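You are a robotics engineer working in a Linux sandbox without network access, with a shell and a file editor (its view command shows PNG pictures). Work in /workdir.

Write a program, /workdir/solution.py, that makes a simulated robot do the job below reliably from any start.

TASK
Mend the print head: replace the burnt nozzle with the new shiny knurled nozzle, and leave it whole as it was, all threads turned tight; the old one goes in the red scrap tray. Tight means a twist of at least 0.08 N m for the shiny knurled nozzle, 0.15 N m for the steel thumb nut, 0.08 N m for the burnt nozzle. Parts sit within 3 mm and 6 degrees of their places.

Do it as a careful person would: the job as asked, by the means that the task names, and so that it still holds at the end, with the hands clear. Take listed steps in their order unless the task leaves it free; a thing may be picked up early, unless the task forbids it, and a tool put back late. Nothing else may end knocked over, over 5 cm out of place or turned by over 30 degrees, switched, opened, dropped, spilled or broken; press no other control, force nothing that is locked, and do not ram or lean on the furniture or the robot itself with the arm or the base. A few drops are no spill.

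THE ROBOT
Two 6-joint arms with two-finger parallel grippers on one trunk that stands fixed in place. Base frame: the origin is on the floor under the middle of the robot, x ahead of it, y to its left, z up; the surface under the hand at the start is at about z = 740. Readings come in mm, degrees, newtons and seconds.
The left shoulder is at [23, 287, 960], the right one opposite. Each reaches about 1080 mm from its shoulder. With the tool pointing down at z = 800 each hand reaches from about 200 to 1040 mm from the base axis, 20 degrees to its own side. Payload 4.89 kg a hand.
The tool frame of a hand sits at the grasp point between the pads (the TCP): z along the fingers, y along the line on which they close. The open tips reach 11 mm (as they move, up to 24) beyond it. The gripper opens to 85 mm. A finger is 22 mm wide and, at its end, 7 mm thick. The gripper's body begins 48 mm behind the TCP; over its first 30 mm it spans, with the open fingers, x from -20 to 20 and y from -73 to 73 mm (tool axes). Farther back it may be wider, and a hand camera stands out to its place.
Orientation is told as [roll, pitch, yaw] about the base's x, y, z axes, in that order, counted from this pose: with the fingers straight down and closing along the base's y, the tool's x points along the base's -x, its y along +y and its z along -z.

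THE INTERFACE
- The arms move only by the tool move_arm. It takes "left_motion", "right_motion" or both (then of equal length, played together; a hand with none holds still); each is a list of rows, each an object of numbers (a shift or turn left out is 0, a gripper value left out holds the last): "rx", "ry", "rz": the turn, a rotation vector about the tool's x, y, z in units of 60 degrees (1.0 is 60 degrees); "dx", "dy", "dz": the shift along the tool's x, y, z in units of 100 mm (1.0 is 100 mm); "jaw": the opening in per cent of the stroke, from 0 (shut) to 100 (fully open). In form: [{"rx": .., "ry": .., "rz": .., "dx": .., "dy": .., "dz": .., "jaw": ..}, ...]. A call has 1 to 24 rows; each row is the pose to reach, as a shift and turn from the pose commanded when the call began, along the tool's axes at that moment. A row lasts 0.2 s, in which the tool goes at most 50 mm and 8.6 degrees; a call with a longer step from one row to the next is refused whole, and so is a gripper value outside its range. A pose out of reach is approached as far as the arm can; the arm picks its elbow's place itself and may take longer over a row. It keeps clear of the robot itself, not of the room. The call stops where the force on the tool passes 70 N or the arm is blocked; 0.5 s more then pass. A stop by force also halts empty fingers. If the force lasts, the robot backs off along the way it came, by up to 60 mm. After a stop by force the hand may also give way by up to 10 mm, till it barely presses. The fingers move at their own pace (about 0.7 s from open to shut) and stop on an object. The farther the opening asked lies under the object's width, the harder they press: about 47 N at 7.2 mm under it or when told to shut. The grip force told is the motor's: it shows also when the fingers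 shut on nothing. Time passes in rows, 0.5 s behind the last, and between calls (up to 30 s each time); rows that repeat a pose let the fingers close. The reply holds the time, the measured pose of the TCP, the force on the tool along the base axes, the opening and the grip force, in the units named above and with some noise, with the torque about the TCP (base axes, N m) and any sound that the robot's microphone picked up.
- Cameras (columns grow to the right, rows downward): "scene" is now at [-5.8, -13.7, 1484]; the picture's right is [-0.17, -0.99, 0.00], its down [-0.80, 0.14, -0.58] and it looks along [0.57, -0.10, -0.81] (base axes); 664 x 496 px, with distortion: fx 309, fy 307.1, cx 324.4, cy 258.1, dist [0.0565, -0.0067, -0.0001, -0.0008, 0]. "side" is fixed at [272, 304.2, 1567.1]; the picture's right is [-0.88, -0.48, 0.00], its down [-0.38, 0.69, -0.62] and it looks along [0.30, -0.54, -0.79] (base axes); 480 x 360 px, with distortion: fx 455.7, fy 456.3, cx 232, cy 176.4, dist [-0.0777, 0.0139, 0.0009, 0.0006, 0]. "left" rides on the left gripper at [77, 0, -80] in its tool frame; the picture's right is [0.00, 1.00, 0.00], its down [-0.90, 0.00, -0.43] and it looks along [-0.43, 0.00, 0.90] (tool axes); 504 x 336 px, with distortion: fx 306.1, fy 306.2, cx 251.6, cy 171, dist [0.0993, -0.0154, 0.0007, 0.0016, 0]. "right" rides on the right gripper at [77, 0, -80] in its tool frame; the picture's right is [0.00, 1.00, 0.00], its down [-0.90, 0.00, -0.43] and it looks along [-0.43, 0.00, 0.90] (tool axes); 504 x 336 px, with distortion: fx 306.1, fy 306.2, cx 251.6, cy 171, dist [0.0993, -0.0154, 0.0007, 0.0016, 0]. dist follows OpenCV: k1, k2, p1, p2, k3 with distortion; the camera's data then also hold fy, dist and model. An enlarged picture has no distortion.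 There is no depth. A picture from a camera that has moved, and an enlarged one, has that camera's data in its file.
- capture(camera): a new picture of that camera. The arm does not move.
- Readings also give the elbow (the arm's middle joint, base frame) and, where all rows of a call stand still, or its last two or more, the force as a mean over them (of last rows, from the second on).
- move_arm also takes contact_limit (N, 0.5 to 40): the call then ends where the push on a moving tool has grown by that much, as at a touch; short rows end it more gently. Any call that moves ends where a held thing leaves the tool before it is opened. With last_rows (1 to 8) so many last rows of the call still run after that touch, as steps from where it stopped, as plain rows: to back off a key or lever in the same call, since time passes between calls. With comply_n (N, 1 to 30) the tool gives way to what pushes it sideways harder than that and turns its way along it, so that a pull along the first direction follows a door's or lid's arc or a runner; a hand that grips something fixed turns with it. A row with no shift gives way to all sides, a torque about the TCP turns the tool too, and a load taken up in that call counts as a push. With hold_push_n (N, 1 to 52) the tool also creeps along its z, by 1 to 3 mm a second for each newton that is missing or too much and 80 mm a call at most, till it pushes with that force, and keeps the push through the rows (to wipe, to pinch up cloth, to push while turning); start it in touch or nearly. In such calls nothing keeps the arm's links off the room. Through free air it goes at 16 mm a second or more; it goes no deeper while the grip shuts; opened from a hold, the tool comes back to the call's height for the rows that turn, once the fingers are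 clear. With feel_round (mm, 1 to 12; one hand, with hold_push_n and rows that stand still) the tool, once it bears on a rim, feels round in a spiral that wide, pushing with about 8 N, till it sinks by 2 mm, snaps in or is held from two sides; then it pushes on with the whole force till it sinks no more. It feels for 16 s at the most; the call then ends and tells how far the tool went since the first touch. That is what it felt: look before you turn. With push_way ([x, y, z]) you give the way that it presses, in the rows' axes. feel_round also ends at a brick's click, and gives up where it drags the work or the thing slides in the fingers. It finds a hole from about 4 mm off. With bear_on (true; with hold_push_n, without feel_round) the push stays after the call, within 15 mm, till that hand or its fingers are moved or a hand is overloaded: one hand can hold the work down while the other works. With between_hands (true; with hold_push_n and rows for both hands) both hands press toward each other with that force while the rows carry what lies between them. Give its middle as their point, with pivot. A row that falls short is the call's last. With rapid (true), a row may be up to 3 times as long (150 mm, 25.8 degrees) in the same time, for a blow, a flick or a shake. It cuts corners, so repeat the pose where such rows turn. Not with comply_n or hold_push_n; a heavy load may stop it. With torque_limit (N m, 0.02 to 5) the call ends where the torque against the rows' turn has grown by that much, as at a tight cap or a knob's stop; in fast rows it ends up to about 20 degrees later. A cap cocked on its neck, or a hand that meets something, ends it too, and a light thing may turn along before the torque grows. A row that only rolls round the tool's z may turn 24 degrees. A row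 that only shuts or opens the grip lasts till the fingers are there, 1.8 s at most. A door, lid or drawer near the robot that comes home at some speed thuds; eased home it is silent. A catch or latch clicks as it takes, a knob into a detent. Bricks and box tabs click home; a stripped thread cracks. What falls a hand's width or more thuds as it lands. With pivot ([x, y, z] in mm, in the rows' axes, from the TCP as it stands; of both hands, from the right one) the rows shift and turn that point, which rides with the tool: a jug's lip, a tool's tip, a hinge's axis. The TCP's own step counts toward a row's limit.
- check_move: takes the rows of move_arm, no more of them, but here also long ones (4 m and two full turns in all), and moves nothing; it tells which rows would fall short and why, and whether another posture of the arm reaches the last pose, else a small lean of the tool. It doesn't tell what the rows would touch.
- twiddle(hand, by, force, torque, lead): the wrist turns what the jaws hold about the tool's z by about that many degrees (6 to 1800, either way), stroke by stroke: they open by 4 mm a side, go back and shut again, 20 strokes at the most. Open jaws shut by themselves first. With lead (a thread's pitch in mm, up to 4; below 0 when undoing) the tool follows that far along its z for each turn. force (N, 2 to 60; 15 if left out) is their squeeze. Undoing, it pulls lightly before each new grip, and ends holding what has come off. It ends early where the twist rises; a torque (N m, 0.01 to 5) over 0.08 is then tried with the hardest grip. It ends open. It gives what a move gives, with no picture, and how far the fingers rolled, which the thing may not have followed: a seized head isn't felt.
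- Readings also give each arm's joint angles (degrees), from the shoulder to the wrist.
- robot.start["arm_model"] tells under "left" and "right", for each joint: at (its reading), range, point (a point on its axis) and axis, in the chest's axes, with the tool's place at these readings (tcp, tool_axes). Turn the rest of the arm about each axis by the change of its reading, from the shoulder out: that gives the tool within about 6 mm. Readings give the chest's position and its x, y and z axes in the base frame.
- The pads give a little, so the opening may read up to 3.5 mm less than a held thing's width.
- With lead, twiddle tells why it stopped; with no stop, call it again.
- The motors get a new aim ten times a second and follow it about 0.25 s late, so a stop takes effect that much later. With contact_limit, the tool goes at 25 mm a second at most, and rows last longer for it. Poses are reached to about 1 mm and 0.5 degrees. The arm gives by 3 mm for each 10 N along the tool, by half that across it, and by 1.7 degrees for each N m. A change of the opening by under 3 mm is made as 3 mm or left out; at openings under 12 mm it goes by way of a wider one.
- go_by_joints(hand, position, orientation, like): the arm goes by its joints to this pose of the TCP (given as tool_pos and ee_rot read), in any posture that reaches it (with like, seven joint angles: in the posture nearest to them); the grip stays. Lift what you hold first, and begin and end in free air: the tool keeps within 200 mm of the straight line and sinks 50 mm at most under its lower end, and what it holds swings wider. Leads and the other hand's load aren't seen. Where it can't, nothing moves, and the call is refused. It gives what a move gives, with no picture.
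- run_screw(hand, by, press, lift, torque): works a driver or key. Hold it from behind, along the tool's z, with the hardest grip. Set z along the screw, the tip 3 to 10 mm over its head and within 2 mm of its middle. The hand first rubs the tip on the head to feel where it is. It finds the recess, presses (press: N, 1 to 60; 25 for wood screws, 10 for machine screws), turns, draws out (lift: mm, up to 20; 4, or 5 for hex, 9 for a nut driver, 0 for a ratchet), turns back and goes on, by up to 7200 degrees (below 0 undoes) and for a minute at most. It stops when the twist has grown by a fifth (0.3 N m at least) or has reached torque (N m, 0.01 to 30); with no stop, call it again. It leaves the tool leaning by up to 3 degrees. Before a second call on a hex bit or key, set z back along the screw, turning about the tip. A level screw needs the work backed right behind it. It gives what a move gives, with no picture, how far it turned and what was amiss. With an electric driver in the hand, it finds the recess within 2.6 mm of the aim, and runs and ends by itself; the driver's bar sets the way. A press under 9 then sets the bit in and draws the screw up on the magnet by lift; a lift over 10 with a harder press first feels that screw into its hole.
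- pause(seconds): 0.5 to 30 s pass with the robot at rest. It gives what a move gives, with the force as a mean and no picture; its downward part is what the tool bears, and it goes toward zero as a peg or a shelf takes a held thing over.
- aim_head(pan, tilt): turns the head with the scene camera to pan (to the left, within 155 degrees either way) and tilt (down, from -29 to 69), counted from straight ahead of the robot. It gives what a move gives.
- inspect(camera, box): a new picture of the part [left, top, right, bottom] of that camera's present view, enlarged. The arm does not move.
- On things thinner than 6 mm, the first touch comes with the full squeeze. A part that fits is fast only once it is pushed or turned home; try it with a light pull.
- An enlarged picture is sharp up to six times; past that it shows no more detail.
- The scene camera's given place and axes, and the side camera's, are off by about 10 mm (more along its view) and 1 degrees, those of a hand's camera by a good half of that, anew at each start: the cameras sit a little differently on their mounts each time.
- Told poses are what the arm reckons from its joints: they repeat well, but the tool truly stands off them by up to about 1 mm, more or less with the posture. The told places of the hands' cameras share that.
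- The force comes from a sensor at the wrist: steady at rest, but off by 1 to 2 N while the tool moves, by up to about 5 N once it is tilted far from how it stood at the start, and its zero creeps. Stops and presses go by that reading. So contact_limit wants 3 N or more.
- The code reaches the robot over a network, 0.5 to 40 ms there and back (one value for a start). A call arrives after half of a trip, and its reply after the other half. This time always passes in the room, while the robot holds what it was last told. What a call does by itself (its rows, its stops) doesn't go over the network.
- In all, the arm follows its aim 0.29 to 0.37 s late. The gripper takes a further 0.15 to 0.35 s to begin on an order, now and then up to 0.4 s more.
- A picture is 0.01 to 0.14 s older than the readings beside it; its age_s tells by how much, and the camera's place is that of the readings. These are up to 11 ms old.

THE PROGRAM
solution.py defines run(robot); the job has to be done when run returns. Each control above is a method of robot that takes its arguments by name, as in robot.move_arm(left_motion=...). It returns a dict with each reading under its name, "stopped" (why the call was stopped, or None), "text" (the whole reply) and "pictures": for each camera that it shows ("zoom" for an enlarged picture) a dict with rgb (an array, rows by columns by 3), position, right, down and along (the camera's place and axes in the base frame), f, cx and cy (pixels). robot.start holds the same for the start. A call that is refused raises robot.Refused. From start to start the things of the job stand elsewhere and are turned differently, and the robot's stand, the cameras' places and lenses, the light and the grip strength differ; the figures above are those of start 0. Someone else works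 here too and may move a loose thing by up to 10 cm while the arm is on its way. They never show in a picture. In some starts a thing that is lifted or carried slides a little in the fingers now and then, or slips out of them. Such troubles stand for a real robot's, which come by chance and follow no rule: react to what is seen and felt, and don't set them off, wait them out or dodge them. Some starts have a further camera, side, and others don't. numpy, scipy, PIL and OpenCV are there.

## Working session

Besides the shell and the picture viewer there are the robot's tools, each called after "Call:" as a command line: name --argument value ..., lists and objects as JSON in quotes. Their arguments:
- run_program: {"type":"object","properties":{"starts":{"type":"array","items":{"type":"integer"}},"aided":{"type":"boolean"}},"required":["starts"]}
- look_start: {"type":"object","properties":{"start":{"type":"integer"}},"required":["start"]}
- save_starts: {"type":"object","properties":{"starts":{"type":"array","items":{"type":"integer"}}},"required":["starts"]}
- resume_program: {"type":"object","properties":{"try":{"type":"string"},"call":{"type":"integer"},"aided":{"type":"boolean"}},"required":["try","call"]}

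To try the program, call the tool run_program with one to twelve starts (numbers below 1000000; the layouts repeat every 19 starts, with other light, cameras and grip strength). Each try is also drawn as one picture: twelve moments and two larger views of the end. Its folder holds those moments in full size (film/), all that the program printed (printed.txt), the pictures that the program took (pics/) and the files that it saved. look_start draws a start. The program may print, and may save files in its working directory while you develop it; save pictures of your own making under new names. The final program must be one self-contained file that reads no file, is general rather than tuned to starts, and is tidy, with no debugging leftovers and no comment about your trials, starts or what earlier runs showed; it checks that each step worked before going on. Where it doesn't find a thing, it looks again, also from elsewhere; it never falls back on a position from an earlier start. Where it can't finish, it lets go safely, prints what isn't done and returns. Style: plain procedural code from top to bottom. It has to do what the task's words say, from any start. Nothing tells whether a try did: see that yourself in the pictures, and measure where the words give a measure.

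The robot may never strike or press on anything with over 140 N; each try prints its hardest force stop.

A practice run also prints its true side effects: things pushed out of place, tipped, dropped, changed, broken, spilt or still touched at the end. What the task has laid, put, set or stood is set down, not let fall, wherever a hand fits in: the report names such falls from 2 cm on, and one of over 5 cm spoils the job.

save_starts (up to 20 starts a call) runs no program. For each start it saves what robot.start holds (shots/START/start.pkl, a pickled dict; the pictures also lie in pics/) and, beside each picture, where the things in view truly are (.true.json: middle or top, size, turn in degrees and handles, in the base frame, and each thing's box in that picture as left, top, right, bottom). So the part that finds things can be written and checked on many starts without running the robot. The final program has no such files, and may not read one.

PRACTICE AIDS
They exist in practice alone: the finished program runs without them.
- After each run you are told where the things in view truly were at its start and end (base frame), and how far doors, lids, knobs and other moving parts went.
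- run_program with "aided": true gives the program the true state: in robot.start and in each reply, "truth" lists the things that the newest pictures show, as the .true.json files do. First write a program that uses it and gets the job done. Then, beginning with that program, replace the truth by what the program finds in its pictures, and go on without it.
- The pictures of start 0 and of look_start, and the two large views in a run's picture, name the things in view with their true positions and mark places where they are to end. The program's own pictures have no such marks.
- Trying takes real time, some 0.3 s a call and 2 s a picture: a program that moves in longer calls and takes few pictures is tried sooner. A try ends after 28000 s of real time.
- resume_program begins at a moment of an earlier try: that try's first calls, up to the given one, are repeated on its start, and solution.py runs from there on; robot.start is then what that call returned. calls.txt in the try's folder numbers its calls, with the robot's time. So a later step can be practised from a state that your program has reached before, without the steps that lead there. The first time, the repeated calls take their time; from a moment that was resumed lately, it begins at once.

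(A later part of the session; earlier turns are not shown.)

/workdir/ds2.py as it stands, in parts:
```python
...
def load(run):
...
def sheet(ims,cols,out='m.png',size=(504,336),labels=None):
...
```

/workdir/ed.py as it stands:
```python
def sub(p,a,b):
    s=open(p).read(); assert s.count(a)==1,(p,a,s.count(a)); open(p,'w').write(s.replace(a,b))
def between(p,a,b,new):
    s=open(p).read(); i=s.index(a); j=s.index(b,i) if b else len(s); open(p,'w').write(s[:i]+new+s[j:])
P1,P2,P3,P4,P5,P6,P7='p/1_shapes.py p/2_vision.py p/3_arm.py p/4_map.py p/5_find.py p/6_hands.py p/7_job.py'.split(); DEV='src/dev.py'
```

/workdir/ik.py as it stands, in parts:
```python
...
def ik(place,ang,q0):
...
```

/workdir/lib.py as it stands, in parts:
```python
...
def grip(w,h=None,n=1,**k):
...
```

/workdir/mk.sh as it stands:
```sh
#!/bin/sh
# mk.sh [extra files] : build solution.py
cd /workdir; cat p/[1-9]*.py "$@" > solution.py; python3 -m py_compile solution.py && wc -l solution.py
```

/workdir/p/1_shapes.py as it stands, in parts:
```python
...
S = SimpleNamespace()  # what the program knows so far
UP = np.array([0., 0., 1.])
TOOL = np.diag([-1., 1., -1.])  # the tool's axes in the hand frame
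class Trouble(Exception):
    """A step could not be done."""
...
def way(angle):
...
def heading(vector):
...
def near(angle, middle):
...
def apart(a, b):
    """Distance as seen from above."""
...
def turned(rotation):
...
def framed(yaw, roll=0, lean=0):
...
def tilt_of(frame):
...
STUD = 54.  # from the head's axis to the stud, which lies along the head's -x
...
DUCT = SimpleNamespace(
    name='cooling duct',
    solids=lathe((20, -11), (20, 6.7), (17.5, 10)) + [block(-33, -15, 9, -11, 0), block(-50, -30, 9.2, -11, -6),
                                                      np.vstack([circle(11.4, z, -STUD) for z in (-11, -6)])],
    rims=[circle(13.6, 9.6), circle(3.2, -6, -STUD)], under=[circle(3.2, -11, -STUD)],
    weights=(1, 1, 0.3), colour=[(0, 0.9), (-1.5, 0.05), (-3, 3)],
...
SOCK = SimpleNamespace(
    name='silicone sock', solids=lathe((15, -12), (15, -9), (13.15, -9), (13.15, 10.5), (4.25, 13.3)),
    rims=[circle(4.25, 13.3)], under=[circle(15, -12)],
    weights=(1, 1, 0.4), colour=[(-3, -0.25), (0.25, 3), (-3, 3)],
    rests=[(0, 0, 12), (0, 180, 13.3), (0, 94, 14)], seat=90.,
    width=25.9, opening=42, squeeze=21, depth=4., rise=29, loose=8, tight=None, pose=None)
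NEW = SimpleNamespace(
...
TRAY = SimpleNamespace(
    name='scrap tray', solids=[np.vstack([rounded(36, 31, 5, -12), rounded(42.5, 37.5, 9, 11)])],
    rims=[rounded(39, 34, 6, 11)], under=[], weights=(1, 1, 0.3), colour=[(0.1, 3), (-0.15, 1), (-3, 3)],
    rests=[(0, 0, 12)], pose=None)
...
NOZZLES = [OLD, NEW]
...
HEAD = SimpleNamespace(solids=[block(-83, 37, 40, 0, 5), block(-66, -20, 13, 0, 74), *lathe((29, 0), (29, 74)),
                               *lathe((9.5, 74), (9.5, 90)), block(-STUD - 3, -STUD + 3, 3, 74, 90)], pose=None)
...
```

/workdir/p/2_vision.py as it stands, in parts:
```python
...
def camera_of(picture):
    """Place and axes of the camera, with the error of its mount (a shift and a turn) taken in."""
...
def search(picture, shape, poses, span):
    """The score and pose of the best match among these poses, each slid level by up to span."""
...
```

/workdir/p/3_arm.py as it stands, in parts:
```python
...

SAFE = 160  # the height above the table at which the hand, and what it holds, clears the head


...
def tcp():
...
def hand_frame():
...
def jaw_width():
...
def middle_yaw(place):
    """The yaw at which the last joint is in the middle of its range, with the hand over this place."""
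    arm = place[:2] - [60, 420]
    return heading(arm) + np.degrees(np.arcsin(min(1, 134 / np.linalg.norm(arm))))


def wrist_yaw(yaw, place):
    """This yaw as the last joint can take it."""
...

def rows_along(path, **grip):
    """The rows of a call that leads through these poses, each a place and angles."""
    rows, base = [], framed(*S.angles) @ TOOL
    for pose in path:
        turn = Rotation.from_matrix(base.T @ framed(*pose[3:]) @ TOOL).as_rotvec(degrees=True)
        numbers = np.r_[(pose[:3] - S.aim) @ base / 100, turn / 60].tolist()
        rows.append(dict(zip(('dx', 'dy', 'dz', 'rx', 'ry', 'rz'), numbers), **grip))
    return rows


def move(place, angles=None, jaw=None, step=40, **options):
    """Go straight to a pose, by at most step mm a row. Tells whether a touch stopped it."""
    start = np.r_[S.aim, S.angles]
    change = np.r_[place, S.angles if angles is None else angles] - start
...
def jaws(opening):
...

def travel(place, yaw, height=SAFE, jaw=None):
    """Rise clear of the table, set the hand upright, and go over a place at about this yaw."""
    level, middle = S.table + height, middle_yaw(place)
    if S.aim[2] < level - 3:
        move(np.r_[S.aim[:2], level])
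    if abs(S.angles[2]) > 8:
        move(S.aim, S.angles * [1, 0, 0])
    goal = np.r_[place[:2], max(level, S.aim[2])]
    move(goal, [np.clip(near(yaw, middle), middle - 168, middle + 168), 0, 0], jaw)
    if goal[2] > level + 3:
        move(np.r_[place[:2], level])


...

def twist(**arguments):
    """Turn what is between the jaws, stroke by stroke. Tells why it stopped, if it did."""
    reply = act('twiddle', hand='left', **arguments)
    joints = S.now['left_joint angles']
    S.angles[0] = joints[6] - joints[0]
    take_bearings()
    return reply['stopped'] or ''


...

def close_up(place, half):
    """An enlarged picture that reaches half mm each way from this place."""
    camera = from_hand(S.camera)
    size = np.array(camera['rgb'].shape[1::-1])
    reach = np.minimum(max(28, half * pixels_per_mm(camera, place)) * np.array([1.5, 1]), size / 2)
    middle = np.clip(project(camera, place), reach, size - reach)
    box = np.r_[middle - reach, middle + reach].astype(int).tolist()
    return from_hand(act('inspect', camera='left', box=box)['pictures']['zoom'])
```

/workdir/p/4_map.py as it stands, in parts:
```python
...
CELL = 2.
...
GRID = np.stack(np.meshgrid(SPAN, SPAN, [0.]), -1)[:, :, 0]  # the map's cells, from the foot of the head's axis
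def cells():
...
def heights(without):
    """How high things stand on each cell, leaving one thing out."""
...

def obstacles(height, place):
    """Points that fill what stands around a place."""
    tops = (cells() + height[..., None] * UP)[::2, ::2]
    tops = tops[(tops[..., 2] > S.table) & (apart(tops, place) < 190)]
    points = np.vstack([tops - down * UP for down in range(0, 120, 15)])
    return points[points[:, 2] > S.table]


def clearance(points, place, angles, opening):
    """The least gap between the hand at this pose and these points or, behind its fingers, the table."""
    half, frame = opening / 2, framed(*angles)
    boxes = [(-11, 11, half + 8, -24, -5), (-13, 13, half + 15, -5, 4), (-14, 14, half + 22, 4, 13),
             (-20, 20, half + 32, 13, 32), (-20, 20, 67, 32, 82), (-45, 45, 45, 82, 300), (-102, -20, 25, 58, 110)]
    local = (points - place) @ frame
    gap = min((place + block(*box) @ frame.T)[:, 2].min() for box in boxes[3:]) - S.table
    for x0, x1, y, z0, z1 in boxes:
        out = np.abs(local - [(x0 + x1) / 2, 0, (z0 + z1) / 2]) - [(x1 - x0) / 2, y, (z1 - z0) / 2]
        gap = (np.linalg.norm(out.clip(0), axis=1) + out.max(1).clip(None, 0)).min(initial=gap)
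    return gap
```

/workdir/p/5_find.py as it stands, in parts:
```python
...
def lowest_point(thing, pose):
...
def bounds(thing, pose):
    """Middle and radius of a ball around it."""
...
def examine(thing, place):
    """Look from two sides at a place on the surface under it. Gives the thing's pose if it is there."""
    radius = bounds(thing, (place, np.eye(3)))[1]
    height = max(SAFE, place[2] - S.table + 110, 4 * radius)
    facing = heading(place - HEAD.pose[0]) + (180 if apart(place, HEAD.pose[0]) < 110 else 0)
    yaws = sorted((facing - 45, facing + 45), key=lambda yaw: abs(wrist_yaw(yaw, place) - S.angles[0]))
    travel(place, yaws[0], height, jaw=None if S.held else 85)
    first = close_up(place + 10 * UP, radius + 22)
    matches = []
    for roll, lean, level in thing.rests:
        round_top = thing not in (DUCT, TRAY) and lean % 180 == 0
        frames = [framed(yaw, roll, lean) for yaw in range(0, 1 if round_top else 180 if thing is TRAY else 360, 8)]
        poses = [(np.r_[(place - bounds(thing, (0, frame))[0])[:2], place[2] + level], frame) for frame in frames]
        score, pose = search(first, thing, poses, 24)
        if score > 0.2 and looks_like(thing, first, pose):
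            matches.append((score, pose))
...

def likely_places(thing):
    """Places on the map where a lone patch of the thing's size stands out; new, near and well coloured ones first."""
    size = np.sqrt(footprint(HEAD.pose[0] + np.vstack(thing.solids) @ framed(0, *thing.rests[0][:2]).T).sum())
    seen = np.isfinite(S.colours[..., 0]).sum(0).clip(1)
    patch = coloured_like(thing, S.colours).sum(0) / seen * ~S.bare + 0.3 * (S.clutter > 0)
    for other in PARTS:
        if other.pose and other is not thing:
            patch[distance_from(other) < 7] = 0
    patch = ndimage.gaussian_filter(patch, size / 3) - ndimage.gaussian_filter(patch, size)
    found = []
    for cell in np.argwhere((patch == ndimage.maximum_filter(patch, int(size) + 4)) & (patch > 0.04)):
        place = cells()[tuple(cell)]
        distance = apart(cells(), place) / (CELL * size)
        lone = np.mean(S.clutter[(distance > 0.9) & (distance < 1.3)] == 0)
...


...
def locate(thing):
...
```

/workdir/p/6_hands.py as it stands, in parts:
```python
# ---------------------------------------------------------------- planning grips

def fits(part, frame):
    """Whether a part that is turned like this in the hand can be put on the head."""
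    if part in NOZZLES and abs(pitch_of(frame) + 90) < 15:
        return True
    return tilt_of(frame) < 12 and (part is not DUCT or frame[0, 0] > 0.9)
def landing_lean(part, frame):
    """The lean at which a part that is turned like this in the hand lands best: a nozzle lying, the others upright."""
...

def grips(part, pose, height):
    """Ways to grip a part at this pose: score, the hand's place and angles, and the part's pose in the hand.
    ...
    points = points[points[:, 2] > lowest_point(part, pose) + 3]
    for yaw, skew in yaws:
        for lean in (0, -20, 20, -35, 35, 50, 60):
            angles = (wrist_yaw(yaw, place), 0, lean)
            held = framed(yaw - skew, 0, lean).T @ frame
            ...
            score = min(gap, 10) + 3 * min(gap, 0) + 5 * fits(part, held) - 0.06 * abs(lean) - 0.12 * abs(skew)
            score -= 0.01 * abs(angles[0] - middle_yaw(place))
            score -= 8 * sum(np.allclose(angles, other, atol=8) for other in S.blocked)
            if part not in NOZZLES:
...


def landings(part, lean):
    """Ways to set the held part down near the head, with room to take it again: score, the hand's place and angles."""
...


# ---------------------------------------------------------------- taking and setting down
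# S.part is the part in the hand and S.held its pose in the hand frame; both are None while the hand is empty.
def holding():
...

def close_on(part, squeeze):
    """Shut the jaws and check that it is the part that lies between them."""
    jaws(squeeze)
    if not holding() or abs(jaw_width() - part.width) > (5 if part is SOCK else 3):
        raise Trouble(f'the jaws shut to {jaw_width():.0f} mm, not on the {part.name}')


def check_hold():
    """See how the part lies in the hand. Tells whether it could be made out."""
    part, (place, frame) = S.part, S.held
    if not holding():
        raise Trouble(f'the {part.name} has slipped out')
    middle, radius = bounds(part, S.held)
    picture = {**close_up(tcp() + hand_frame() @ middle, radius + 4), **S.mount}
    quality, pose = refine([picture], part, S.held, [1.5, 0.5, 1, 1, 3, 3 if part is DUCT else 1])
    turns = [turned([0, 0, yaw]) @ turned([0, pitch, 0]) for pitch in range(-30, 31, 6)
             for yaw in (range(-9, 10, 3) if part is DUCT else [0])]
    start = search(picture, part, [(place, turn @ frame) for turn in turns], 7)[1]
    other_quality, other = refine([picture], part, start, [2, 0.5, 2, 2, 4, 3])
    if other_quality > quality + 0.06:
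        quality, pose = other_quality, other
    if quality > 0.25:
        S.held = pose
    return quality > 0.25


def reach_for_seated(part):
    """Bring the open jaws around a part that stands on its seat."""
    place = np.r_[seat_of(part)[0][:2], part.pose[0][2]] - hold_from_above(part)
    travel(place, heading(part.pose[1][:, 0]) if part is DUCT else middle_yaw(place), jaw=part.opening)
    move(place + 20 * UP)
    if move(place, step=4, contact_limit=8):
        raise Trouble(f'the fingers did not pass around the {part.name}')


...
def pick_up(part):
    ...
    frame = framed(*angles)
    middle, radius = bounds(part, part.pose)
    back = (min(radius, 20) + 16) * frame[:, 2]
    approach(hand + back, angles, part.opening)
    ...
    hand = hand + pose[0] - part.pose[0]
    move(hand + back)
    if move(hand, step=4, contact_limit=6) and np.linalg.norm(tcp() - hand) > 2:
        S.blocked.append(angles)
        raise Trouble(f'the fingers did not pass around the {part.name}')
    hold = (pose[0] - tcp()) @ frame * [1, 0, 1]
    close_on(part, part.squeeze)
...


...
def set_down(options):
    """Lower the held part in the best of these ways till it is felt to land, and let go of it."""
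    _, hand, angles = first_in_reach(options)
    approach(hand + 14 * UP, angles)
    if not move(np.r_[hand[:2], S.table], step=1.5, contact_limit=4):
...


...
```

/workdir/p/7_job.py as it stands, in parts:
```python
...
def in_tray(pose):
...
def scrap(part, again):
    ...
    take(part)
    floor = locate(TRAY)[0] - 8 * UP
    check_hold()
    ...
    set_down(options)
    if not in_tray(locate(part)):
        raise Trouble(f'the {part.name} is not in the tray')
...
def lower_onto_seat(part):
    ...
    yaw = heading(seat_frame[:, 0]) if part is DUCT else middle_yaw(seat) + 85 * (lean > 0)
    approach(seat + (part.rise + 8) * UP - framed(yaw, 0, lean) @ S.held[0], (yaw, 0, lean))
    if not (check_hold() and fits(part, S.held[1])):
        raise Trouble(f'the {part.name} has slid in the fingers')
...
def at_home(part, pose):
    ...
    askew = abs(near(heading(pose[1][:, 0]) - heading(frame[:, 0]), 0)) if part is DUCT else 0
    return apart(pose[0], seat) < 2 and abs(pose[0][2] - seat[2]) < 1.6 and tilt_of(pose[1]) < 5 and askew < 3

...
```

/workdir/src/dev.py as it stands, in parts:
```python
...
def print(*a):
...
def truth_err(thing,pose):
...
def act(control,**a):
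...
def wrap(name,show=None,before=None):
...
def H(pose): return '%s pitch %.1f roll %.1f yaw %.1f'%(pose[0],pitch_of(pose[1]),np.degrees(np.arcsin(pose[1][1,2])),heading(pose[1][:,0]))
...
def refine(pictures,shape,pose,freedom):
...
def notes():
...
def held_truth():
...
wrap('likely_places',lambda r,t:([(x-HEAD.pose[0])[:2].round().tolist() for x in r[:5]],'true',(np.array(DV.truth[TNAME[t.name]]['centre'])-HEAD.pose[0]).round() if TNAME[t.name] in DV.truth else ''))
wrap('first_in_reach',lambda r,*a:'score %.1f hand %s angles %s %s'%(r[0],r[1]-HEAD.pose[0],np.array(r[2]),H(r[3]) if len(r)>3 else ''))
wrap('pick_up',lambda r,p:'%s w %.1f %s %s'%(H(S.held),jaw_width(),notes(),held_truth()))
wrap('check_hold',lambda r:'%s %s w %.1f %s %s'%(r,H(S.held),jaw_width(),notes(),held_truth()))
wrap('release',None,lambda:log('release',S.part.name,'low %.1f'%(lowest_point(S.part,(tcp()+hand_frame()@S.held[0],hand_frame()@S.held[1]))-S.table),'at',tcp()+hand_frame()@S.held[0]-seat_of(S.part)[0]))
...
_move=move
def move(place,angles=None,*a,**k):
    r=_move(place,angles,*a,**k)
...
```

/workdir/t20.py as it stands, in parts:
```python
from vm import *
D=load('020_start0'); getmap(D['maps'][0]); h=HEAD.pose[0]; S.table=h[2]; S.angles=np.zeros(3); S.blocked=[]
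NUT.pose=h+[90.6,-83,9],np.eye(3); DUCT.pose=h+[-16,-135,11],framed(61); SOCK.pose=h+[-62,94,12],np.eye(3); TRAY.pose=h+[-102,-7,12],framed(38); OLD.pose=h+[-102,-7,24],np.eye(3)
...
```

```bash
cd /workdir; sed -n '/Done: put the burnt/,/^\[27[0-9]/p' runs/022_start14/log.txt | cut -c1-230; echo; sed -n '/Done: take off the silicone/,/^\[21[0-9]/p' runs/022_start0/log.txt | cut -c1-230; sed -n '/^\[7[5-6][0-9]/p' runs/022_start0/log.txt | cut -c1-230
```

```text
[148 554] >>> Done: put the burnt nozzle in the scrap tray.
[148 554] likely_places:new nozzle ([[50.0, -132.0], [-54.0, 8.0], [-142.0, -202.0], [-78.0, -236.0], [-104.0, -100.0]], 'true', array([  54., -136.,    7.]))
[152 563] examine:new nozzle [  50. -132.    0.] -> [  50.67 -131.69    7.98] tilt 88.0 az 139 yaw 167.5 q[0.61 0.40 0.36] err [-0.33  1.09  0.94] truetilt 90
[153 563]     check_move left hand would fall short: row 3, 4, 5 (row 3: joint 6 at its end (1 is at the shoulder); short by 2.0 mm and 11.0 degrees; another posture of the arm reaches the last pose) F [-0.3, 0.2, 0.0] M -0.01 w 8
[154 563]     check_move left hand would fall short: row 3, 4, 5 (row 3: joint 6 at its end (1 is at the shoulder); short by 1.0 mm and 26.0 degrees; another posture of the arm reaches the last pose) F [-0.3, 0.2, 0.0] M -0.01 w 8
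[155 563] first_in_reach score 2.0 hand [  49.71 -131.23   27.71] angles [-25.55   0.   -20.  ] [ -5.75   0.   -18.9 ] pitch -68.0 roll -0.0 yaw -177.2
[164 577] pick_up:new nozzle [ -5.96   0.   -18.71] pitch -68.0 roll -0.0 yaw -177.2 w 14.7 q[0.73] err [ 1.27  0.96 -0.21] truetilt 90
[168 581] check_hold True [ -4.31   0.25 -23.77] pitch -72.0 roll -0.6 yaw -176.6 w 14.7 q[0.67 0.67] err [ 3.26  0.29 -4.88] truetilt 70
[169 581] first_in_reach score 75.8 hand [ -13.85 -129.31   31.34] angles [300.     0.   -18.03] 
[173 608]     move_arm stopped in row 15 (left hand): touch F [-1.5, -0.1, 0.1] M 0.06 w 14.7 z 767.9
[173 608] release new nozzle low -3.5 at [ -11.9  -131.9   -90.64]
[181 618] examine:new nozzle [ -10. -136.   -4.] -> [  -9.58 -124.71    7.65] tilt 89.0 az 120 yaw 176.5 q[0.60 0.38 0.32] err [-0.7   0.14 -0.32] truetilt 90
[182 618] first_in_reach score 14.5 hand [ -11.93 -120.58   25.3 ] angles [-60.28   0.     0.  ] [  4.75   0.   -17.65] pitch -89.0 roll -0.0 yaw -123.2
[191 632] pick_up:new nozzle [  4.67  -0.   -17.15] pitch -89.0 roll -0.0 yaw -123.2 w 14.7 q[0.73] err [-0.53  0.03  0.08] truetilt 90
[196 642] check_hold True [  7.27  -0.02 -19.99] pitch -91.6 roll -0.4 yaw -40.0 w 14.7 q[0.67 0.67] err [ 2.49 -0.43 -1.48] truetilt 0
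[198 645]     move_arm stopped in row 7 (left hand): touch F [1.5, -0.7, -3.2] M -0.21 w 14.7 z 854.0
[199 648]     move_arm the left tool went since the first touch: [0.1, -0.5, -10.2] | stopped in row 3 (left hand): it sank and bears again, or is held from two sides; the commanded pose is now the measured one F [1.4, -0.9, -1.6]
[199 648] release new nozzle low 76.1 at [ 0.19 -1.4   2.14]
[207 725]     twiddle fingers rolled: 1050.0 | strokes: 7 F [-0.8, -0.6, 0.1] M 0.02 w 22.4 z 854.4
[208 762]     twiddle fingers rolled: 339.0 | strokes: 4 | stopped: the twist at the wrist rose to the torque asked for F [-1.3, 0.8, -0.1] M 0.01 w 22.4 z 854.3
[209 763]    proof 0.0 22.4
[211 765]    proof 0.15 14.7
[212 766] tighten:new nozzle 
[218 778] examine:new nozzle [ 0. -1. 76.] -> [-0.25  0.23 93.83] tilt 6.1 az -55 yaw 8.8 q[0.40 0.59] err [-0.73  1.14 -1.29] truetilt 0
[218 778] >>> Could not screw in the new nozzle: the new nozzle does not sit home.
[226 791] examine:new nozzle [-1.  1. 73.] -> [ 0.27  0.02 94.63] tilt 1.9 az 17 yaw -6.4 q[0.15 0.28 0.52] err [-0.09  0.52 -0.52] truetilt 0
[231 810]     twiddle fingers rolled: 0.0 | strokes: 2 | stopped: the twist at the wrist rose to the torque asked for F [-1.0, 0.9, 0.4] M 0.01 w 22.4 z 854.8
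[232 811]    proof 0.02 22.4
[234 814]    proof 0.15 14.7
[235 815] tighten:new nozzle 
[241 829] examine:new nozzle [ 0. -0. 74.] -> [-0.1  -0.06 94.11] tilt 1.0 az -167 yaw 10.2 q[0.28 0.49] err [-0.25  0.5  -1.04] truetilt 0
[241 829] >>> Done: screw in the new nozzle.
[247 840] examine:silicone sock [90. 28. -1.] -> [89.89 28.03 12.01] tilt 0.5 az 0 yaw 25.2 q[0.79 0.38] err [-0.32  0.57  0.76] truetilt 0
[248 840] first_in_reach score 15.2 hand [89.89 28.03 31.58] angles [-20.   0.   0.] [ -0.    -0.   -19.57] pitch 0.5 roll 0.2 yaw 45.2
[255 853] >>> Could not press on the silicone sock: the jaws shut to 22 mm, not on the silicone sock.
[263 869] examine:silicone sock [90. 28. -0.] -> [90.   27.78 11.93] tilt 0.5 az 11 yaw 8.0 q[0.83 0.80 0.37] err [-0.22  0.32  0.68] truetilt 0
[264 869] first_in_reach score 15.1 hand [90.   27.78 31.51] angles [-20.   0.   0.] [ -0.    -0.   -19.57] pitch 0.4 roll 0.2 yaw 28.0
[272 884] >>> Could not press on the silicone sock: the jaws shut to 21 mm, not on the silicone sock.

[114 376] >>> Done: take off the silicone sock.
[114 376] likely_places:scrap tray ([[-106.0, -6.0], [44.0, -232.0], [182.0, 78.0], [20.0, 196.0], [-252.0, -192.0]], 'true', array([-102.,   -7.,   12.]))
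[119 384] examine:scrap tray [-106.   -6.    0.] -> [-102.58   -7.3    14.79] tilt 1.0 az 75 yaw 37.8 q[0.46] err [-0.5  -0.3   2.59] truetilt 0
[124 453]     twiddle fingers rolled: -691.0 | strokes: 6 F [0.0, -1.1, 1.1] M 0.02 w 22.4 z 857.0
[125 516]     twiddle fingers rolled: -720.0 | strokes: 5 F [-0.2, -0.6, 0.4] M 0.03 w 22.4 z 859.6
[126 534]     twiddle fingers rolled: -180.0 | strokes: 2 | stopped: it has come off its thread and is still held F [-0.4, -0.7, 0.3] M 0.02 w 15.0 z 865.1
[133 545] examine:scrap tray [-103.   -7.    2.] -> [-102.3    -7.1    14.99] tilt 1.7 az -146 yaw 37.9 q[0.50] err [-0.2  -0.08  2.79] truetilt 0
[134 545] check_hold True [  3.3    0.06 -24.5 ] pitch 1.9 roll 0.7 yaw -0.2 w 15.0 q[0.68 0.67] err [ 3.44 -0.06 -3.84] truetilt 1
[135 545] first_in_reach score 14.9 hand [-105.25   -4.23   51.89] angles [315.    0.   -1.9] 
[140 554]     move_arm stopped in row 17 (left hand): touch F [-0.1, -1.2, 1.8] M 0.04 w 15.0 z 785.8
[140 554] release burnt nozzle low 0.6 at [-102.57   -7.04  -73.38]
[147 564] examine:burnt nozzle [-103.   -7.    1.] -> [-104.67   -5.24   24.85] tilt 1.4 az -169 yaw 11.5 q[0.30 0.66] err [ 0.52 -0.21 -0.09] truetilt 0
[147 564] >>> Done: put the burnt nozzle in the scrap tray.
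[147 564] likely_places:new nozzle ([[38.0, -52.0], [-140.0, -202.0], [-78.0, -238.0], [-104.0, -98.0], [-126.0, -122.0]], 'true', array([ 39., -51.,  13.]))
[152 575] examine:new nozzle [ 38. -52.   0.] -> [ 42.02 -47.82  13.26] tilt 89.0 az 39 yaw 27.6 q[0.63 0.45] err [-0.17  0.5   0.49] truetilt 90
[153 575]     check_move left hand would fall short: row 3, 4, 5 (row 3: joint 6 at its end (1 is at the shoulder); short by 1.0 mm and 143.0 degrees; another posture of the arm reaches the last pose) F [0.3, -1.0, 1.2] M 0.02 w 8
[154 575] first_in_reach score -19.9 hand [ 42.84 -47.68  33.07] angles [-170.61    0.    -20.  ] [ -6.    0.  -18.9] pitch -69.0 roll 0.0 yaw 179.4
[163 588] pick_up:new nozzle [ -5.9   -0.   -18.97] pitch -69.0 roll 0.0 yaw 179.4 w 16.7 q[0.72] err [-1.01 -1.74  0.35] truetilt 89
[167 592] check_hold True [ -5.75   0.06 -18.44] pitch -57.6 roll -5.4 yaw -173.6 w 16.7 q[0.51 0.60] err [-0.58 -0.7   0.18] truetilt 71
[168 592]     check_move left hand would fall short: row 3, 4, 5 (row 3: joint 6 at its end (1 is at the shoulder); short by 27.0 mm and 127.0 degrees; another posture of the arm reaches the last pose) F [0.2, -1.1, 0.8] M 0.03 w 
[169 592]     check_move left hand would fall short: row 3, 4, 5 (row 3: joint 6 at its end (1 is at the shoulder); short by 26.0 mm and 128.0 degrees; another posture of the arm reaches the last pose) F [0.2, -1.1, 0.8] M 0.03 w 
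[170 592] first_in_reach score 41.1 hand [-60.96  92.06  26.03] angles [180.     0.   -32.44] 
[174 617]     move_arm stopped in row 12 (left hand): touch F [0.7, -3.3, 1.2] M -0.2 w 16.7 z 767.3
[174 617] release new nozzle low 0.9 at [-65.98  91.77 -86.16]
[183 634] examine:new nozzle [-70.  91.   1.] -> [-66.21  85.6    7.1 ] tilt 88.9 az 19 yaw 104.5 q[0.58 0.39] err [-0.15  0.25  0.32] truetilt 90
[184 634]     check_move left hand would fall short: row 3, 4, 5 (row 3: joint 6 at its end (1 is at the shoulder); short by 1.0 mm and 35.0 degrees; another posture of the arm reaches the last pose) F [0.1, -1.2, 0.7] M 0.03 w 84
[185 634]     check_move left hand would fall short: row 3, 4, 5 (row 3: joint 6 at its end (1 is at the shoulder); short by 1.0 mm and 49.0 degrees; another posture of the arm reaches the last pose) F [0.1, -1.2, 0.7] M 0.03 w 84
[186 634] first_in_reach score 6.4 hand [-66.99  85.34  26.91] angles [ 18.66   0.   -20.  ] [ -6.    0.  -18.9] pitch 108.9 roll -0.0 yaw 141.4
[195 648] pick_up:new nozzle [ -6.49   0.   -18.71] pitch 108.9 roll -0.0 yaw 141.4 w 15.0 q[0.63] err [ 0.01 -0.46 -0.07] truetilt 90
[199 652] check_hold True [ -2.63  -0.06 -23.31] pitch 107.5 roll -0.2 yaw 139.0 w 15.0 q[0.69 0.69] err [ 3.47 -0.05 -4.43] truetilt 110
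[200 652] first_in_reach score 69.6 hand [  16.31 -128.12   30.41] angles [240.     0.   -17.53] 
[201 671]     move_arm heard: thud | stopped in row 9 (left hand): the held thing left the tool; the commanded pose is now the measured one F [0.7, -0.4, 0.7] M 0.03 w 0.0 z 899.9
[201 671] >>> Could not screw in the new nozzle: stopped in row 9 (left hand): the held thing left the tool; the commanded pose is now the measured one.
[202 672]     move_arm heard: thud, thud F [0.4, -0.3, 0.7] M 0.03 w 9.9 z 899.8
[205 675] examine:new nozzle [-70.  84.  -0.] -> None q[] 
[214 691] survey [ 0.13 -0.29  5.18]
[758 1559] survey [ 0.13 -0.29  5.18]
[758 1559] likely_places:new nozzle ([[-12.0, 60.0], [36.0, 54.0], [-118.0, 50.0], [-140.0, -340.0], [-14.0, 128.0]], 'true', array([ 251.,  411., -732.]))
[761 1565] examine:new nozzle [-12.  60.   0.] -> None q[] 
[763 1568] examine:new nozzle [36. 54.  0.] -> None q[] 
[765 1572] examine:new nozzle [-118.   50.    0.] -> None q[] 
[767 1575] examine:new nozzle [-140. -340.    0.] -> None q[] 
[768 1577]     move_arm left hand out of reach, approached as far as the arm can: row 4 (row 4: joint 3 at its end (1 is at the shoulder); short by 33.0 mm and 0.0 degrees) F [0.0, -0.5, 1.2] M 0.01 w 85.3 z 1008.0
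[768 1577] >>> Could not screw in the new nozzle: a pose was out of reach.
```

```bash
cd /workdir; grep -h "silicone sock in tool" runs/016_start{0,3,14}/log.txt | cut -c1-200; grep -h "in tool" runs/016_start*/log.txt | grep -v sock | awk '{print $3,$4,$5}' | sort | uniq -c | head -30; python3 - <<'E'
from ds2 import *
D=load('016_start14'); ims=[s['pic']['rgb'] for s in D['shots'] if s['tag'] in('gripped','carried','above','level')]; L=[s['tag'] for s in D['shots'] if s['tag'] in('gripped','carried','above','level')]
sheet(ims,6,size=(280,187),labels=L)
E
```

```text
[74 297] seated silicone sock in tool [ 0.06 -0.17 18.9 ] yaw -90.0 tilt 0 w 25.8 gf 46.4
[76 301] off silicone sock in tool [ 0.46 -0.27 19.1 ] yaw -90.0 tilt 0 w 25.8 gf 47.0
[79 304] carried silicone sock in tool [ 0.34 -0.08 19.  ] yaw -118.0 tilt 0 w 25.8 gf 47.0
[82 307] landed silicone sock in tool [-0.18 -0.41 19.  ] yaw -118.0 tilt 0 w 25.8 gf 47.4
[187 687] gripped silicone sock in tool [ 0.84 -0.77 19.3 ] yaw -117.0 tilt 0 w 12.9 gf 46.5
[190 690] carried silicone sock in tool [ 1.19 -0.59 17.81] yaw -88.0 tilt 0 w 12.9 gf 47.2
[192 691] above silicone sock in tool [ 0.6  -0.07 17.8 ] yaw -88.0 tilt 0 w 12.9 gf 46.9
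[194 696] pushed silicone sock in tool [ 1.22 -0.09 16.7 ] yaw -88.0 tilt 0 w 25.8 gf 47.1
[73 280] seated silicone sock in tool [ 0.06  0.02 18.8 ] yaw -90.0 tilt 0 w 26.0 gf 57.0
[75 283] off silicone sock in tool [ 0.41  0.06 18.8 ] yaw -90.0 tilt 0 w 26.0 gf 57.5
[78 288] carried silicone sock in tool [ 0.13  0.2  18.9 ] yaw 27.0 tilt 0 w 26.0 gf 57.2
[81 292] landed silicone sock in tool [ 0.13 -0.3  19.  ] yaw 27.0 tilt 0 w 26.0 gf 57.5
[164 630] gripped silicone sock in tool [ 0.43 -0.1  19.9 ] yaw 27.0 tilt 0 w 12.4 gf 57.3
[167 635] carried silicone sock in tool [ 0.28 -0.05 20.7 ] yaw -90.0 tilt 0 w 12.4 gf 57.7
[169 636] above silicone sock in tool [ 0.28  0.18 20.9 ] yaw -90.0 tilt 0 w 12.4 gf 57.9
[171 641] pushed silicone sock in tool [ 0.36  0.01 19.7 ] yaw -90.0 tilt 0 w 26.0 gf 57.4
[74 284] seated silicone sock in tool [ 0.08 -0.44 19.  ] yaw -90.0 tilt 0 w 25.9 gf 48.3
[76 288] off silicone sock in tool [ 0.09 -0.18 19.4 ] yaw -90.0 tilt 0 w 25.9 gf 48.4
[79 291] carried silicone sock in tool [-0.    0.27 19.7 ] yaw -151.0 tilt 0 w 25.9 gf 48.8
[82 295] landed silicone sock in tool [-0.1   0.47 18.7 ] yaw -151.0 tilt 0 w 25.9 gf 48.5
[187 655] gripped silicone sock in tool [-0.56  0.37 18.6 ] yaw -151.0 tilt 0 w 12.2 gf 48.9
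[190 659] carried silicone sock in tool [-0.14 -0.33 18.8 ] yaw -90.0 tilt 0 w 12.2 gf 48.8
[192 660] above silicone sock in tool [-0.15 -0.56 18.7 ] yaw -90.0 tilt 0 w 12.2 gf 49.2
[194 665] pushed silicone sock in tool [ 0.08 -0.19 18.1 ] yaw -91.0 tilt 4 w 25.9 gf 49.1
      8 above cooling duct
      8 above steel thumb
      8 carried burnt nozzle
     16 carried cooling duct
     16 carried steel thumb
      8 gripped cooling duct
     14 gripped shiny knurled
      8 gripped steel thumb
      8 inserted shiny knurled
      8 landed burnt nozzle
      8 landed cooling duct
      8 landed steel thumb
      8 level shiny knurled
     14 lifted shiny knurled
      8 off burnt nozzle
      8 off hard burnt
      8 off hard steel
      8 off steel thumb
     16 seated cooling duct
```

View /workdir/m.png

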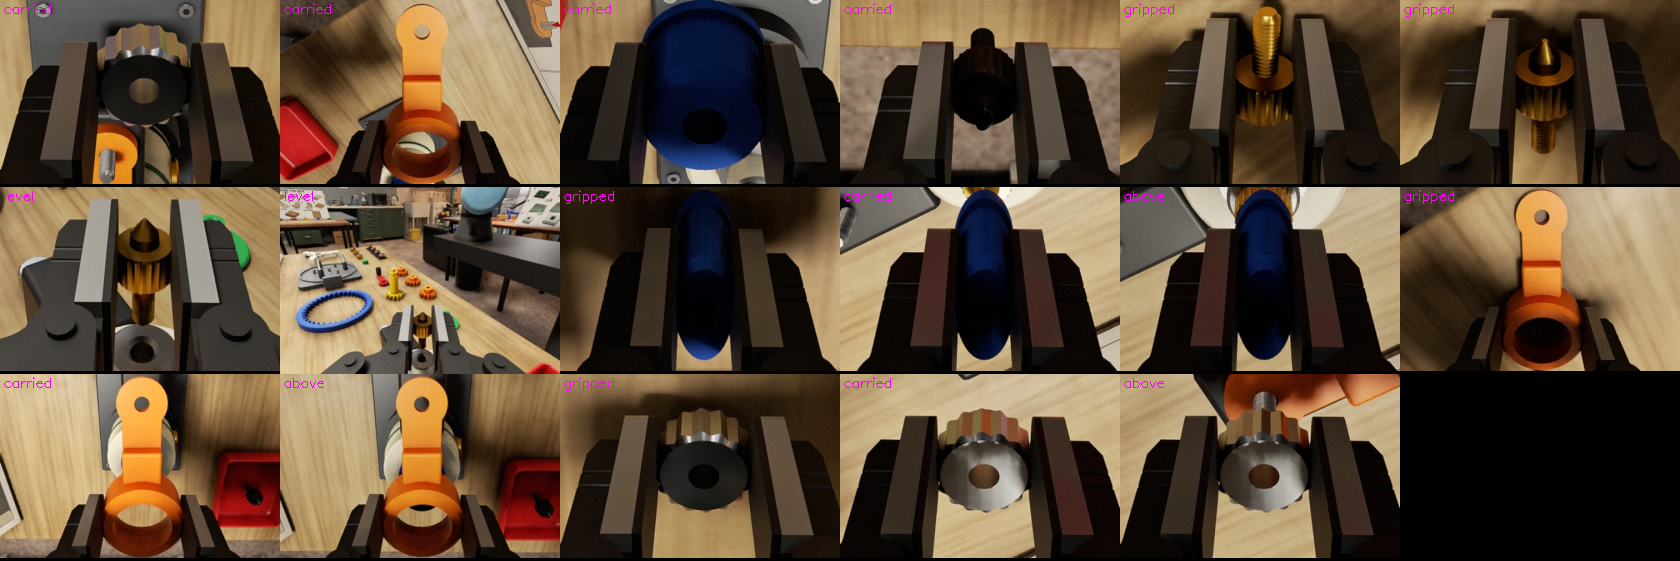

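```bash
cd /workdir; cat > t22.py <<'E'
from ik import *
import json
for z in (770,900,970,1040,1080,1120):
    q=AT.copy()
    for r in range(600,1000,5):
        q,e=ik(np.r_[[60,420]+r*way(-40)[:2],z],[-30,0,0],q)
        if e>0.5 or q[3]<8: break
    print(z,r)
for s in range(19):
    T={}
    for f in glob.glob(f'shots/{s}/**/*.true.json',recursive=True):
        j=json.load(open(f)); j=j if isinstance(j,list) else j.get('things',j)
        for t in j: T[t['name']]=t
    g=lambda n:np.array(T[n].get('centre',T[n].get('top')))[:2]
    h=g('silicone sock')
    print(s,h,'%.0f'%np.hypot(*(h-[60,420])),*['%s %s %.0f'%(n[:5],g(n)-h,np.hypot(*(g(n)-[60,420]))) for n in('shiny knurled nozzle','red scrap tray') if n in T])
E
python3 t22.py
```

```text
770 925
900 905
970 890
1040 860
1080 845
1120 820
0 [565. -37.] 681 shiny [ 39. -51.] 744 red s [-102.   -7.] 615
1 [615. 113.] 634 shiny [-126.  -34.] 548 red s [-120.   67.] 497
2 [665.  13.] 729 shiny [  92. -108.] 867 red s [-117.   30.] 617
3 [615.  13.] 688 shiny [ -48. -109.] 723 red s [17. 93.] 653
4 [615.  63.] 660 shiny [   6. -127.] 741 red s [-102.   16.] 567
5 [515. 163.] 523 shiny [130. -47.] 659 red s [-91.  45.] 421
6 [515. 163.] 523 shiny [-145.  -57.] 441 red s [-120.   67.] 385
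7 [615. -37.] 719 shiny [  56. -134.] 850 red s [97. -6.] 800
8 [565. 113.] 591 shiny [  72. -105.] 709 red s [-89.   6.] 513
9 [465.  63.] 540 shiny [ -57. -110.] 582 red s [-124.   12.] 445
10 [665. 113.] 678 shiny [-49.  93.] 596 red s [-133.   10.] 558
11 [665.  13.] 729 shiny [ 85. -52.] 829 red s [-116.   -7.] 641
12 [515.  63.] 578 shiny [-93.  30.] 488 red s [ 98. -67.] 697
13 [515. 163.] 523 shiny [  55. -149.] 652 red s [-98. -16.] 449
14 [565.  13.] 649 shiny [  54. -135.] 779 red s [-120.   67.] 514
15 [565.  13.] 649 shiny [99. -8.] 733 red s [-103.   35.] 548
16 [515.  13.] 610 shiny [ -34. -126.] 679 red s [-131.    8.] 514
17 [665. -37.] 758 shiny [-108.  -28.] 694 red s [ 93. -56.] 866
18 [465.  13.] 574 shiny [-54. 110.] 460 red s [-120.   67.] 444
```

```bash
cd /workdir; python3 - <<'E'
from ed import *
sub(P3,"SAFE = 160  # the height above the table at which the hand, and what it holds, clears the head\n",
"SHOULDER = np.array([60., 420., 0.])  # under the left arm's first joint\nSAFE = 160  # the height above the table at which the hand, and what it holds, clears the head\n")
sub(P3,"    arm = place[:2] - [60, 420]\n    return heading(arm) + np.degrees(np.arcsin(min(1, 134 / np.linalg.norm(arm))))",
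"    return heading(place - SHOULDER) + np.degrees(np.arcsin(min(1, 134 / apart(place, SHOULDER))))")
between(P3,"def rows_along","def move(",'''def rows_along(path, **grip):
    """The rows of a call that leads through these poses, each a place and angles."""
    rows, base, last = [], framed(*S.angles) @ TOOL, np.zeros(3)
    for pose in path:
        turn = Rotation.from_matrix(base.T @ framed(*pose[3:]) @ TOOL).as_rotvec(degrees=True)
        if np.linalg.norm(turn - last) > 180:
            turn *= 1 - 360 / np.linalg.norm(turn)
        numbers, last = np.r_[(pose[:3] - S.aim) @ base / 100, turn / 60].tolist(), turn
        rows.append(dict(zip(('dx', 'dy', 'dz', 'rx', 'ry', 'rz'), numbers), **grip))
    return rows


''')
between(P3,"def travel(","def twist(",'''def station(place, yaw, height):
    """Place and angles of the upright hand at this height, as nearly over the place and at this yaw as the arm allows."""
    reach = np.interp(height, [SAFE, 380], [890, 810])
    place = SHOULDER + (place - SHOULDER) * min(1, reach / apart(place, SHOULDER))
    middle = middle_yaw(place)
    return np.r_[place[:2], S.table + height], [np.clip(near(yaw, middle), middle - 168, middle + 168), 0, 0]


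def travel(place, yaw, height=SAFE, jaw=None):
    """Rise clear of the table and go over a place, with the hand upright."""
    if S.aim[2] < S.table + SAFE - 3:
        move(np.r_[S.aim[:2], S.table + SAFE])
    if abs(S.angles[2]) > 8:
        move(*station(S.aim, S.angles[0], SAFE))
    move(*station(place, yaw, height), jaw)


def approach(place, angles, jaw=None):
    """Travel over a place, turn the hand to these angles there, and come down to it."""
    travel(place, angles[0], jaw=jaw)
    move(np.r_[place[:2], S.table + SAFE], [wrist_yaw(angles[0], place), *angles[1:]])
    move(place)


def first_in_reach(options):
    """The best option that the arm can approach; each begins with its score and the hand's place and angles."""
    for option in sorted(options, key=lambda option: -option[0]):
        place, angles = option[1], [wrist_yaw(option[2][0], option[1]), *option[2][1:]]
        path = np.linspace(np.r_[S.aim, S.angles], np.r_[station(place, angles[0], SAFE)], 6)[1:]
        path = [*path, np.r_[place[:2], S.table + SAFE, angles], np.r_[place, angles]]
        if 'fall short' not in act('check_move', left_motion=rows_along(path))['text']:
            return option
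    raise Trouble('the place is out of reach')


''')
sub(P3,"def close_up(place, half):","def close_up(place, half):")
between(P4,"def obstacles(","def clearance(",'''def obstacles(height, place):
    """Points on the tops and sides of what stands around a place."""
    foot = ndimage.minimum_filter(height, 5)[::2, ::2]
    tops = (cells() + height[..., None] * UP)[::2, ::2]
    standing = (tops[..., 2] - S.table).clip(0) * (apart(tops, place) < 190)
    return np.vstack([tops[standing - down > np.maximum(foot - 1, 0)] - down * UP for down in range(0, 120, 12)])


''')
sub(P5,"""    facing = heading(place - HEAD.pose[0]) + (180 if apart(place, HEAD.pose[0]) < 110 else 0)
""","""    facing = heading(place - HEAD.pose[0]) + (180 if apart(place, HEAD.pose[0]) < 110 else 0)
    if apart(place, station(place, 0, height)[0]) > 20:
        facing = heading(place - SHOULDER)
""")
sub(P5,"def likely_places(",'''def still_there(thing):
    """Take another look from where the hand is, and touch up the thing's pose if it has stayed."""
    middle, radius = bounds(thing, thing.pose)
    quality, pose = refine([close_up(middle, radius + 6)], thing, thing.pose, [1, 1, 0, 0, 0, 2])
    if quality > 0.22:
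        thing.pose = pose
    return quality > 0.22


def likely_places(''')
sub(P1,"opening=42, squeeze=21","opening=42, squeeze=16")
sub(P6,"""    for yaw, skew in yaws:
        for lean in (0""","""    for yaw, skew in yaws:
        turn = abs(near(yaw - middle_yaw(place), 0))
        for lean in (0""")
sub(P6,"""            score -= 0.01 * abs(angles[0] - middle_yaw(place))
            score -= 8 * sum(""","""            score -= 0.01 * turn + 50 * (turn > 165) + 8 * sum(""")
between(P6,"def landings(","# ---------------------------------------------------------------- taking and",'''def landing(part, place, angles, points):
    """Score, the hand's place and angles, and the part's pose for setting the held part down at a place."""
    frame = framed(*angles)
    origin = place - lowest_point(part, (0, frame @ S.held[1])) * UP
    hand = origin - frame @ S.held[0]
    gap = clearance(points[points[:, 2] > place[2] + 3], hand, angles, part.opening)
    effort = 0.02 * abs(wrist_yaw(angles[0], place) - S.angles[0]) + 0.03 * apart(hand, S.aim)
    return min(gap, 15) + 3 * min(gap, 0) - effort, hand, angles, (origin, frame @ S.held[1])


def landings(part, lean):
    """Ways to set the held part down near the head, with room around it and a good grip to be had on it."""
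    height = heights(part)
    room = CELL * ndimage.distance_transform_edt(height == 0)
    distance = apart(GRID, 0 * UP)
    cost = 0.03 * apart(cells(), S.aim) + 0.1 * (apart(cells(), SHOULDER) - 780).clip(0)
    cost += 0.05 * distance + 0.5 * (distance - 125).clip(0) + 100 * (distance < 90)
    for yaw in range(0, 360, 30):
        fit = room
        if part is DUCT:
            tab = framed(yaw, 0, lean) @ S.held[1] @ [-STUD, 0, 0]
            fit = np.minimum(room, 8 + ndimage.shift(room, -tab[1::-1] / CELL, order=0))
        merit = fit.clip(0, 50) - cost
        for side in (-1, 1):
            cell = (merit + 8 * side * (GRID @ way(yaw)) / distance.clip(1)).argmax()
            place = cells().reshape(-1, 3)[cell]
            score, hand, angles, pose = landing(part, place, (yaw, 0, lean), obstacles(height, place))
            if not fits(part, S.held[1]):
                leans = [0] if part in NOZZLES or tilt_of(pose[1]) < 20 else LEANS
                score += 2 * max((grip[0] for grip in grips(part, pose, height, leans)), default=0)
            yield score + merit.flat[cell], hand, angles


''')
sub(P6,"def grips(part, pose, height):","def grips(part, pose, height, leans=LEANS):")
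sub(P6,"for lean in (0, -20, 20, -35, 35, 50, 60):","for lean in leans:")
sub(P6,"planning grips\n\n","planning grips\n\nLEANS = (0, -20, 20, -35, 35, 50, 60)\n\n\n")
between(P6,"def close_on(","def reach_for_seated",'''def close_on(part, squeeze):
    """Shut the jaws and check that it is the part that lies between them."""
    jaws(squeeze)
    if not holding() or not -(16 if part is SOCK else 3) < jaw_width() - part.width < 3:
        raise Trouble(f'the jaws shut to {jaw_width():.0f} mm, not on the {part.name}')


def check_hold():
    """See how the part lies in the hand. Tells whether it could be made out; the soft sock is taken on trust."""
    part, (place, frame) = S.part, S.held
    if not holding():
        raise Trouble(f'the {part.name} has slipped out')
    if part is SOCK:
        return True
    middle, radius = bounds(part, S.held)
    picture = {**close_up(tcp() + hand_frame() @ middle, radius + 4), **S.mount}
    quality, pose = refine([picture], part, S.held, [1.5, 0.5, 1, 1, 3, 3 if part is DUCT else 1])
    turns = [turned([0, 0, yaw]) @ turned([0, pitch, 0]) for pitch in range(-30, 31, 6)
             for yaw in (range(-9, 10, 3) if part is DUCT else [0])]
    start = search(picture, part, [(place, turn @ frame) for turn in turns], 7)[1]
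    other_quality, other = refine([picture], part, start, [2, 0.5, 2, 2, 4, 3])
    if other_quality > quality + 0.06:
        quality, pose = other_quality, other
    if quality < 0.25:
        return False
    # One picture tells little about distance, so a shift is put down to a slide the way the part's weight pulls.
    ray, level = pose[0] - camera_of(picture)[0], hand_frame()[2, ::-1] * [1, 0, -1]
    slide = pose[0] - place - ray * ((pose[0] - place) @ level) / (ray @ level) if abs(S.angles[2] - 38) > 20 else 0
    S.held = place + slide * (np.linalg.norm(slide) > 1.2), pose[1]
    return True


''')
between(P6,"    middle, radius = bounds(part, part.pose)\n    back","    move(hand + back)\n    if move",'''    back = (min(bounds(part, part.pose)[1], 20) + 16) * frame[:, 2]
    approach(hand + back, angles, part.opening)
    if not still_there(part):
        raise Trouble(f'the {part.name} is no longer where it was')
    hand = part.pose[0] - frame @ hold
''')
sub(P6,"hold = (pose[0] - tcp()) @ frame * [1, 0, 1]","hold = (part.pose[0] - tcp()) @ frame * [1, 0, 1]")
sub(P6,"    _, hand, angles = first_in_reach(options)\n","    hand, angles = first_in_reach(options)[1:3]\n")
between(P7,"    floor = locate(TRAY)[0]","    if not in_tray(locate",'''    travel(TRAY.pose[0], S.angles[0])
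    if not still_there(TRAY):
        locate(TRAY)
    check_hold()
    floor, lean = TRAY.pose[0] - 8 * UP, landing_lean(part, S.held[1])
    points = obstacles(heights(part), floor)
    options = [landing(part, floor, (yaw, 0, lean + more), points) for more in (0, -30, 30) for yaw in range(0, 360, 15)]
    set_down([(score - abs(angles[2] - lean), hand, angles) for score, hand, angles, _ in options])
''')
sub(P7,"""    approach(seat + (part.rise + 8) * UP - framed(yaw, 0, lean) @ S.held[0], (yaw, 0, lean))
    if not (check""","""    if lean:
        travel(seat, yaw)
        check_hold()
    approach(seat + (part.rise + 8) * UP - framed(yaw, 0, lean) @ S.held[0], (yaw, 0, lean))
    if not (check""")
sub(P7,"tilt_of(pose[1]) < 5 and","tilt_of(pose[1]) < (10 if part.tight else 5) and")
sub(DEV,"H(r[3]) if len(r)>3 else ''","H(r[3]) if len(r)>3 else ''")
sub(DEV,"wrap('pick_up',","wrap('still_there',lambda r,t:'%s %s %s'%(r,notes(),truth_err(t,t.pose)))\nwrap('pick_up',")
sub(DEV,"'%s %s w %.1f %s %s'%(r,H(S.held),jaw_width(),notes(),held_truth())","'%s %s w %.1f gf %.0f %s %s'%(r,H(S.held),jaw_width(),S.now['left_finger_force'],notes(),held_truth())")
E
sed -i 's/S.blocked=\[\]/S.blocked=[]; S.aim=h+[40,-50,160]/' t20.py; python3 t20.py; ./mk.sh src/dev.py
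```

```text
0.18139410018920898
-14.5 [ 42.82 -47.87  33.41] (np.float64(9.0), 0, 20) [  6.    0.  -18.9] 69.00000000000001
-15.5 [ 42.82 -47.87  33.41] (np.float64(-171.0), 0, -20) [ -6.    0.  -18.9] -69.00000000000001
-38.2 [ 46.69 -47.26  31.25] (np.float64(-171.0), 0, 0) [  4.75   0.   -17.65] -89.00000000000001
-40.7 [ 42.75 -47.66  33.41] (np.float64(24.0), 0, 20) [  6.    0.  -18.9] 69.00000000000001
1.54500150680542
68.2 [ 88.99 -21.41  27.19] (150, 0, np.float64(21.0))
63.7 [ 2.59 96.99 27.19] (300, 0, np.float64(21.0))
63.4 [24.   86.83 27.19] (270, 0, np.float64(21.0))
61.1 [31.41 86.99 27.19] (240, 0, np.float64(21.0))
thumb nut 0 0 15.0 [-20.   0.   0.] [ -0.    -0.   -22.39] 0 -> 52.7 [ 90.   -80.    31.39] [30.  0.  0.] 0.3s
thumb nut 0 180 34.7 [-20.   0. -35.] [ -2.75   0.   -23.64] -145 -> 33.2 [ 90.   -59.06  21.78] [90.  0. 55.] 2.5s
thumb nut 0 90 0.2 [20.  0.  0.] [  3.     0.   -15.89] 90 -> 121.4 [ 90.   -83.    26.39] [90.  0.  0.] 2.4s
cooling duct 0 0 8.2 [20.  0.  0.] [ -0.   -0.  -17.1] 0 -> 49.4 [76.  80.  28.1] [0. 0. 0.] 0.4s
cooling duct 0 180 0.2 [20.  0.  0.] [  3.    0.  -14.1] 180 -> 94.7 [94.  27.  24.1] [270.   0.   0.] 1.8s
silicone sock 0 0 15.0 [-20.   0.   0.] [ -0.    -0.   -19.57] 0 -> 44.2 [ 92.   -10.    31.58] [330.   0.   0.] 0.3s
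silicone sock 0 180 34.7 [-20.   0. -35.] [ -1.     0.   -15.57] -145 -> 77.3 [98.   -6.67 23.08] [90.  0. 55.] 1.7s
silicone sock 0 94 2.2 [20.  0.  0.] [  3.     0.   -15.57] 94 -> 117.8 [ 98.   -15.92  30.33] [270.   0.  -4.] 1.7s
1264 solution.py
```

```bash
cd /workdir; python3 - <<'E'
from ed import *
sub(P6,"(ray @ level) if abs(S.angles[2] - 38) > 20 else 0","(ray @ level)")
E
./mk.sh src/dev.py
```

```text
1264 solution.py
```

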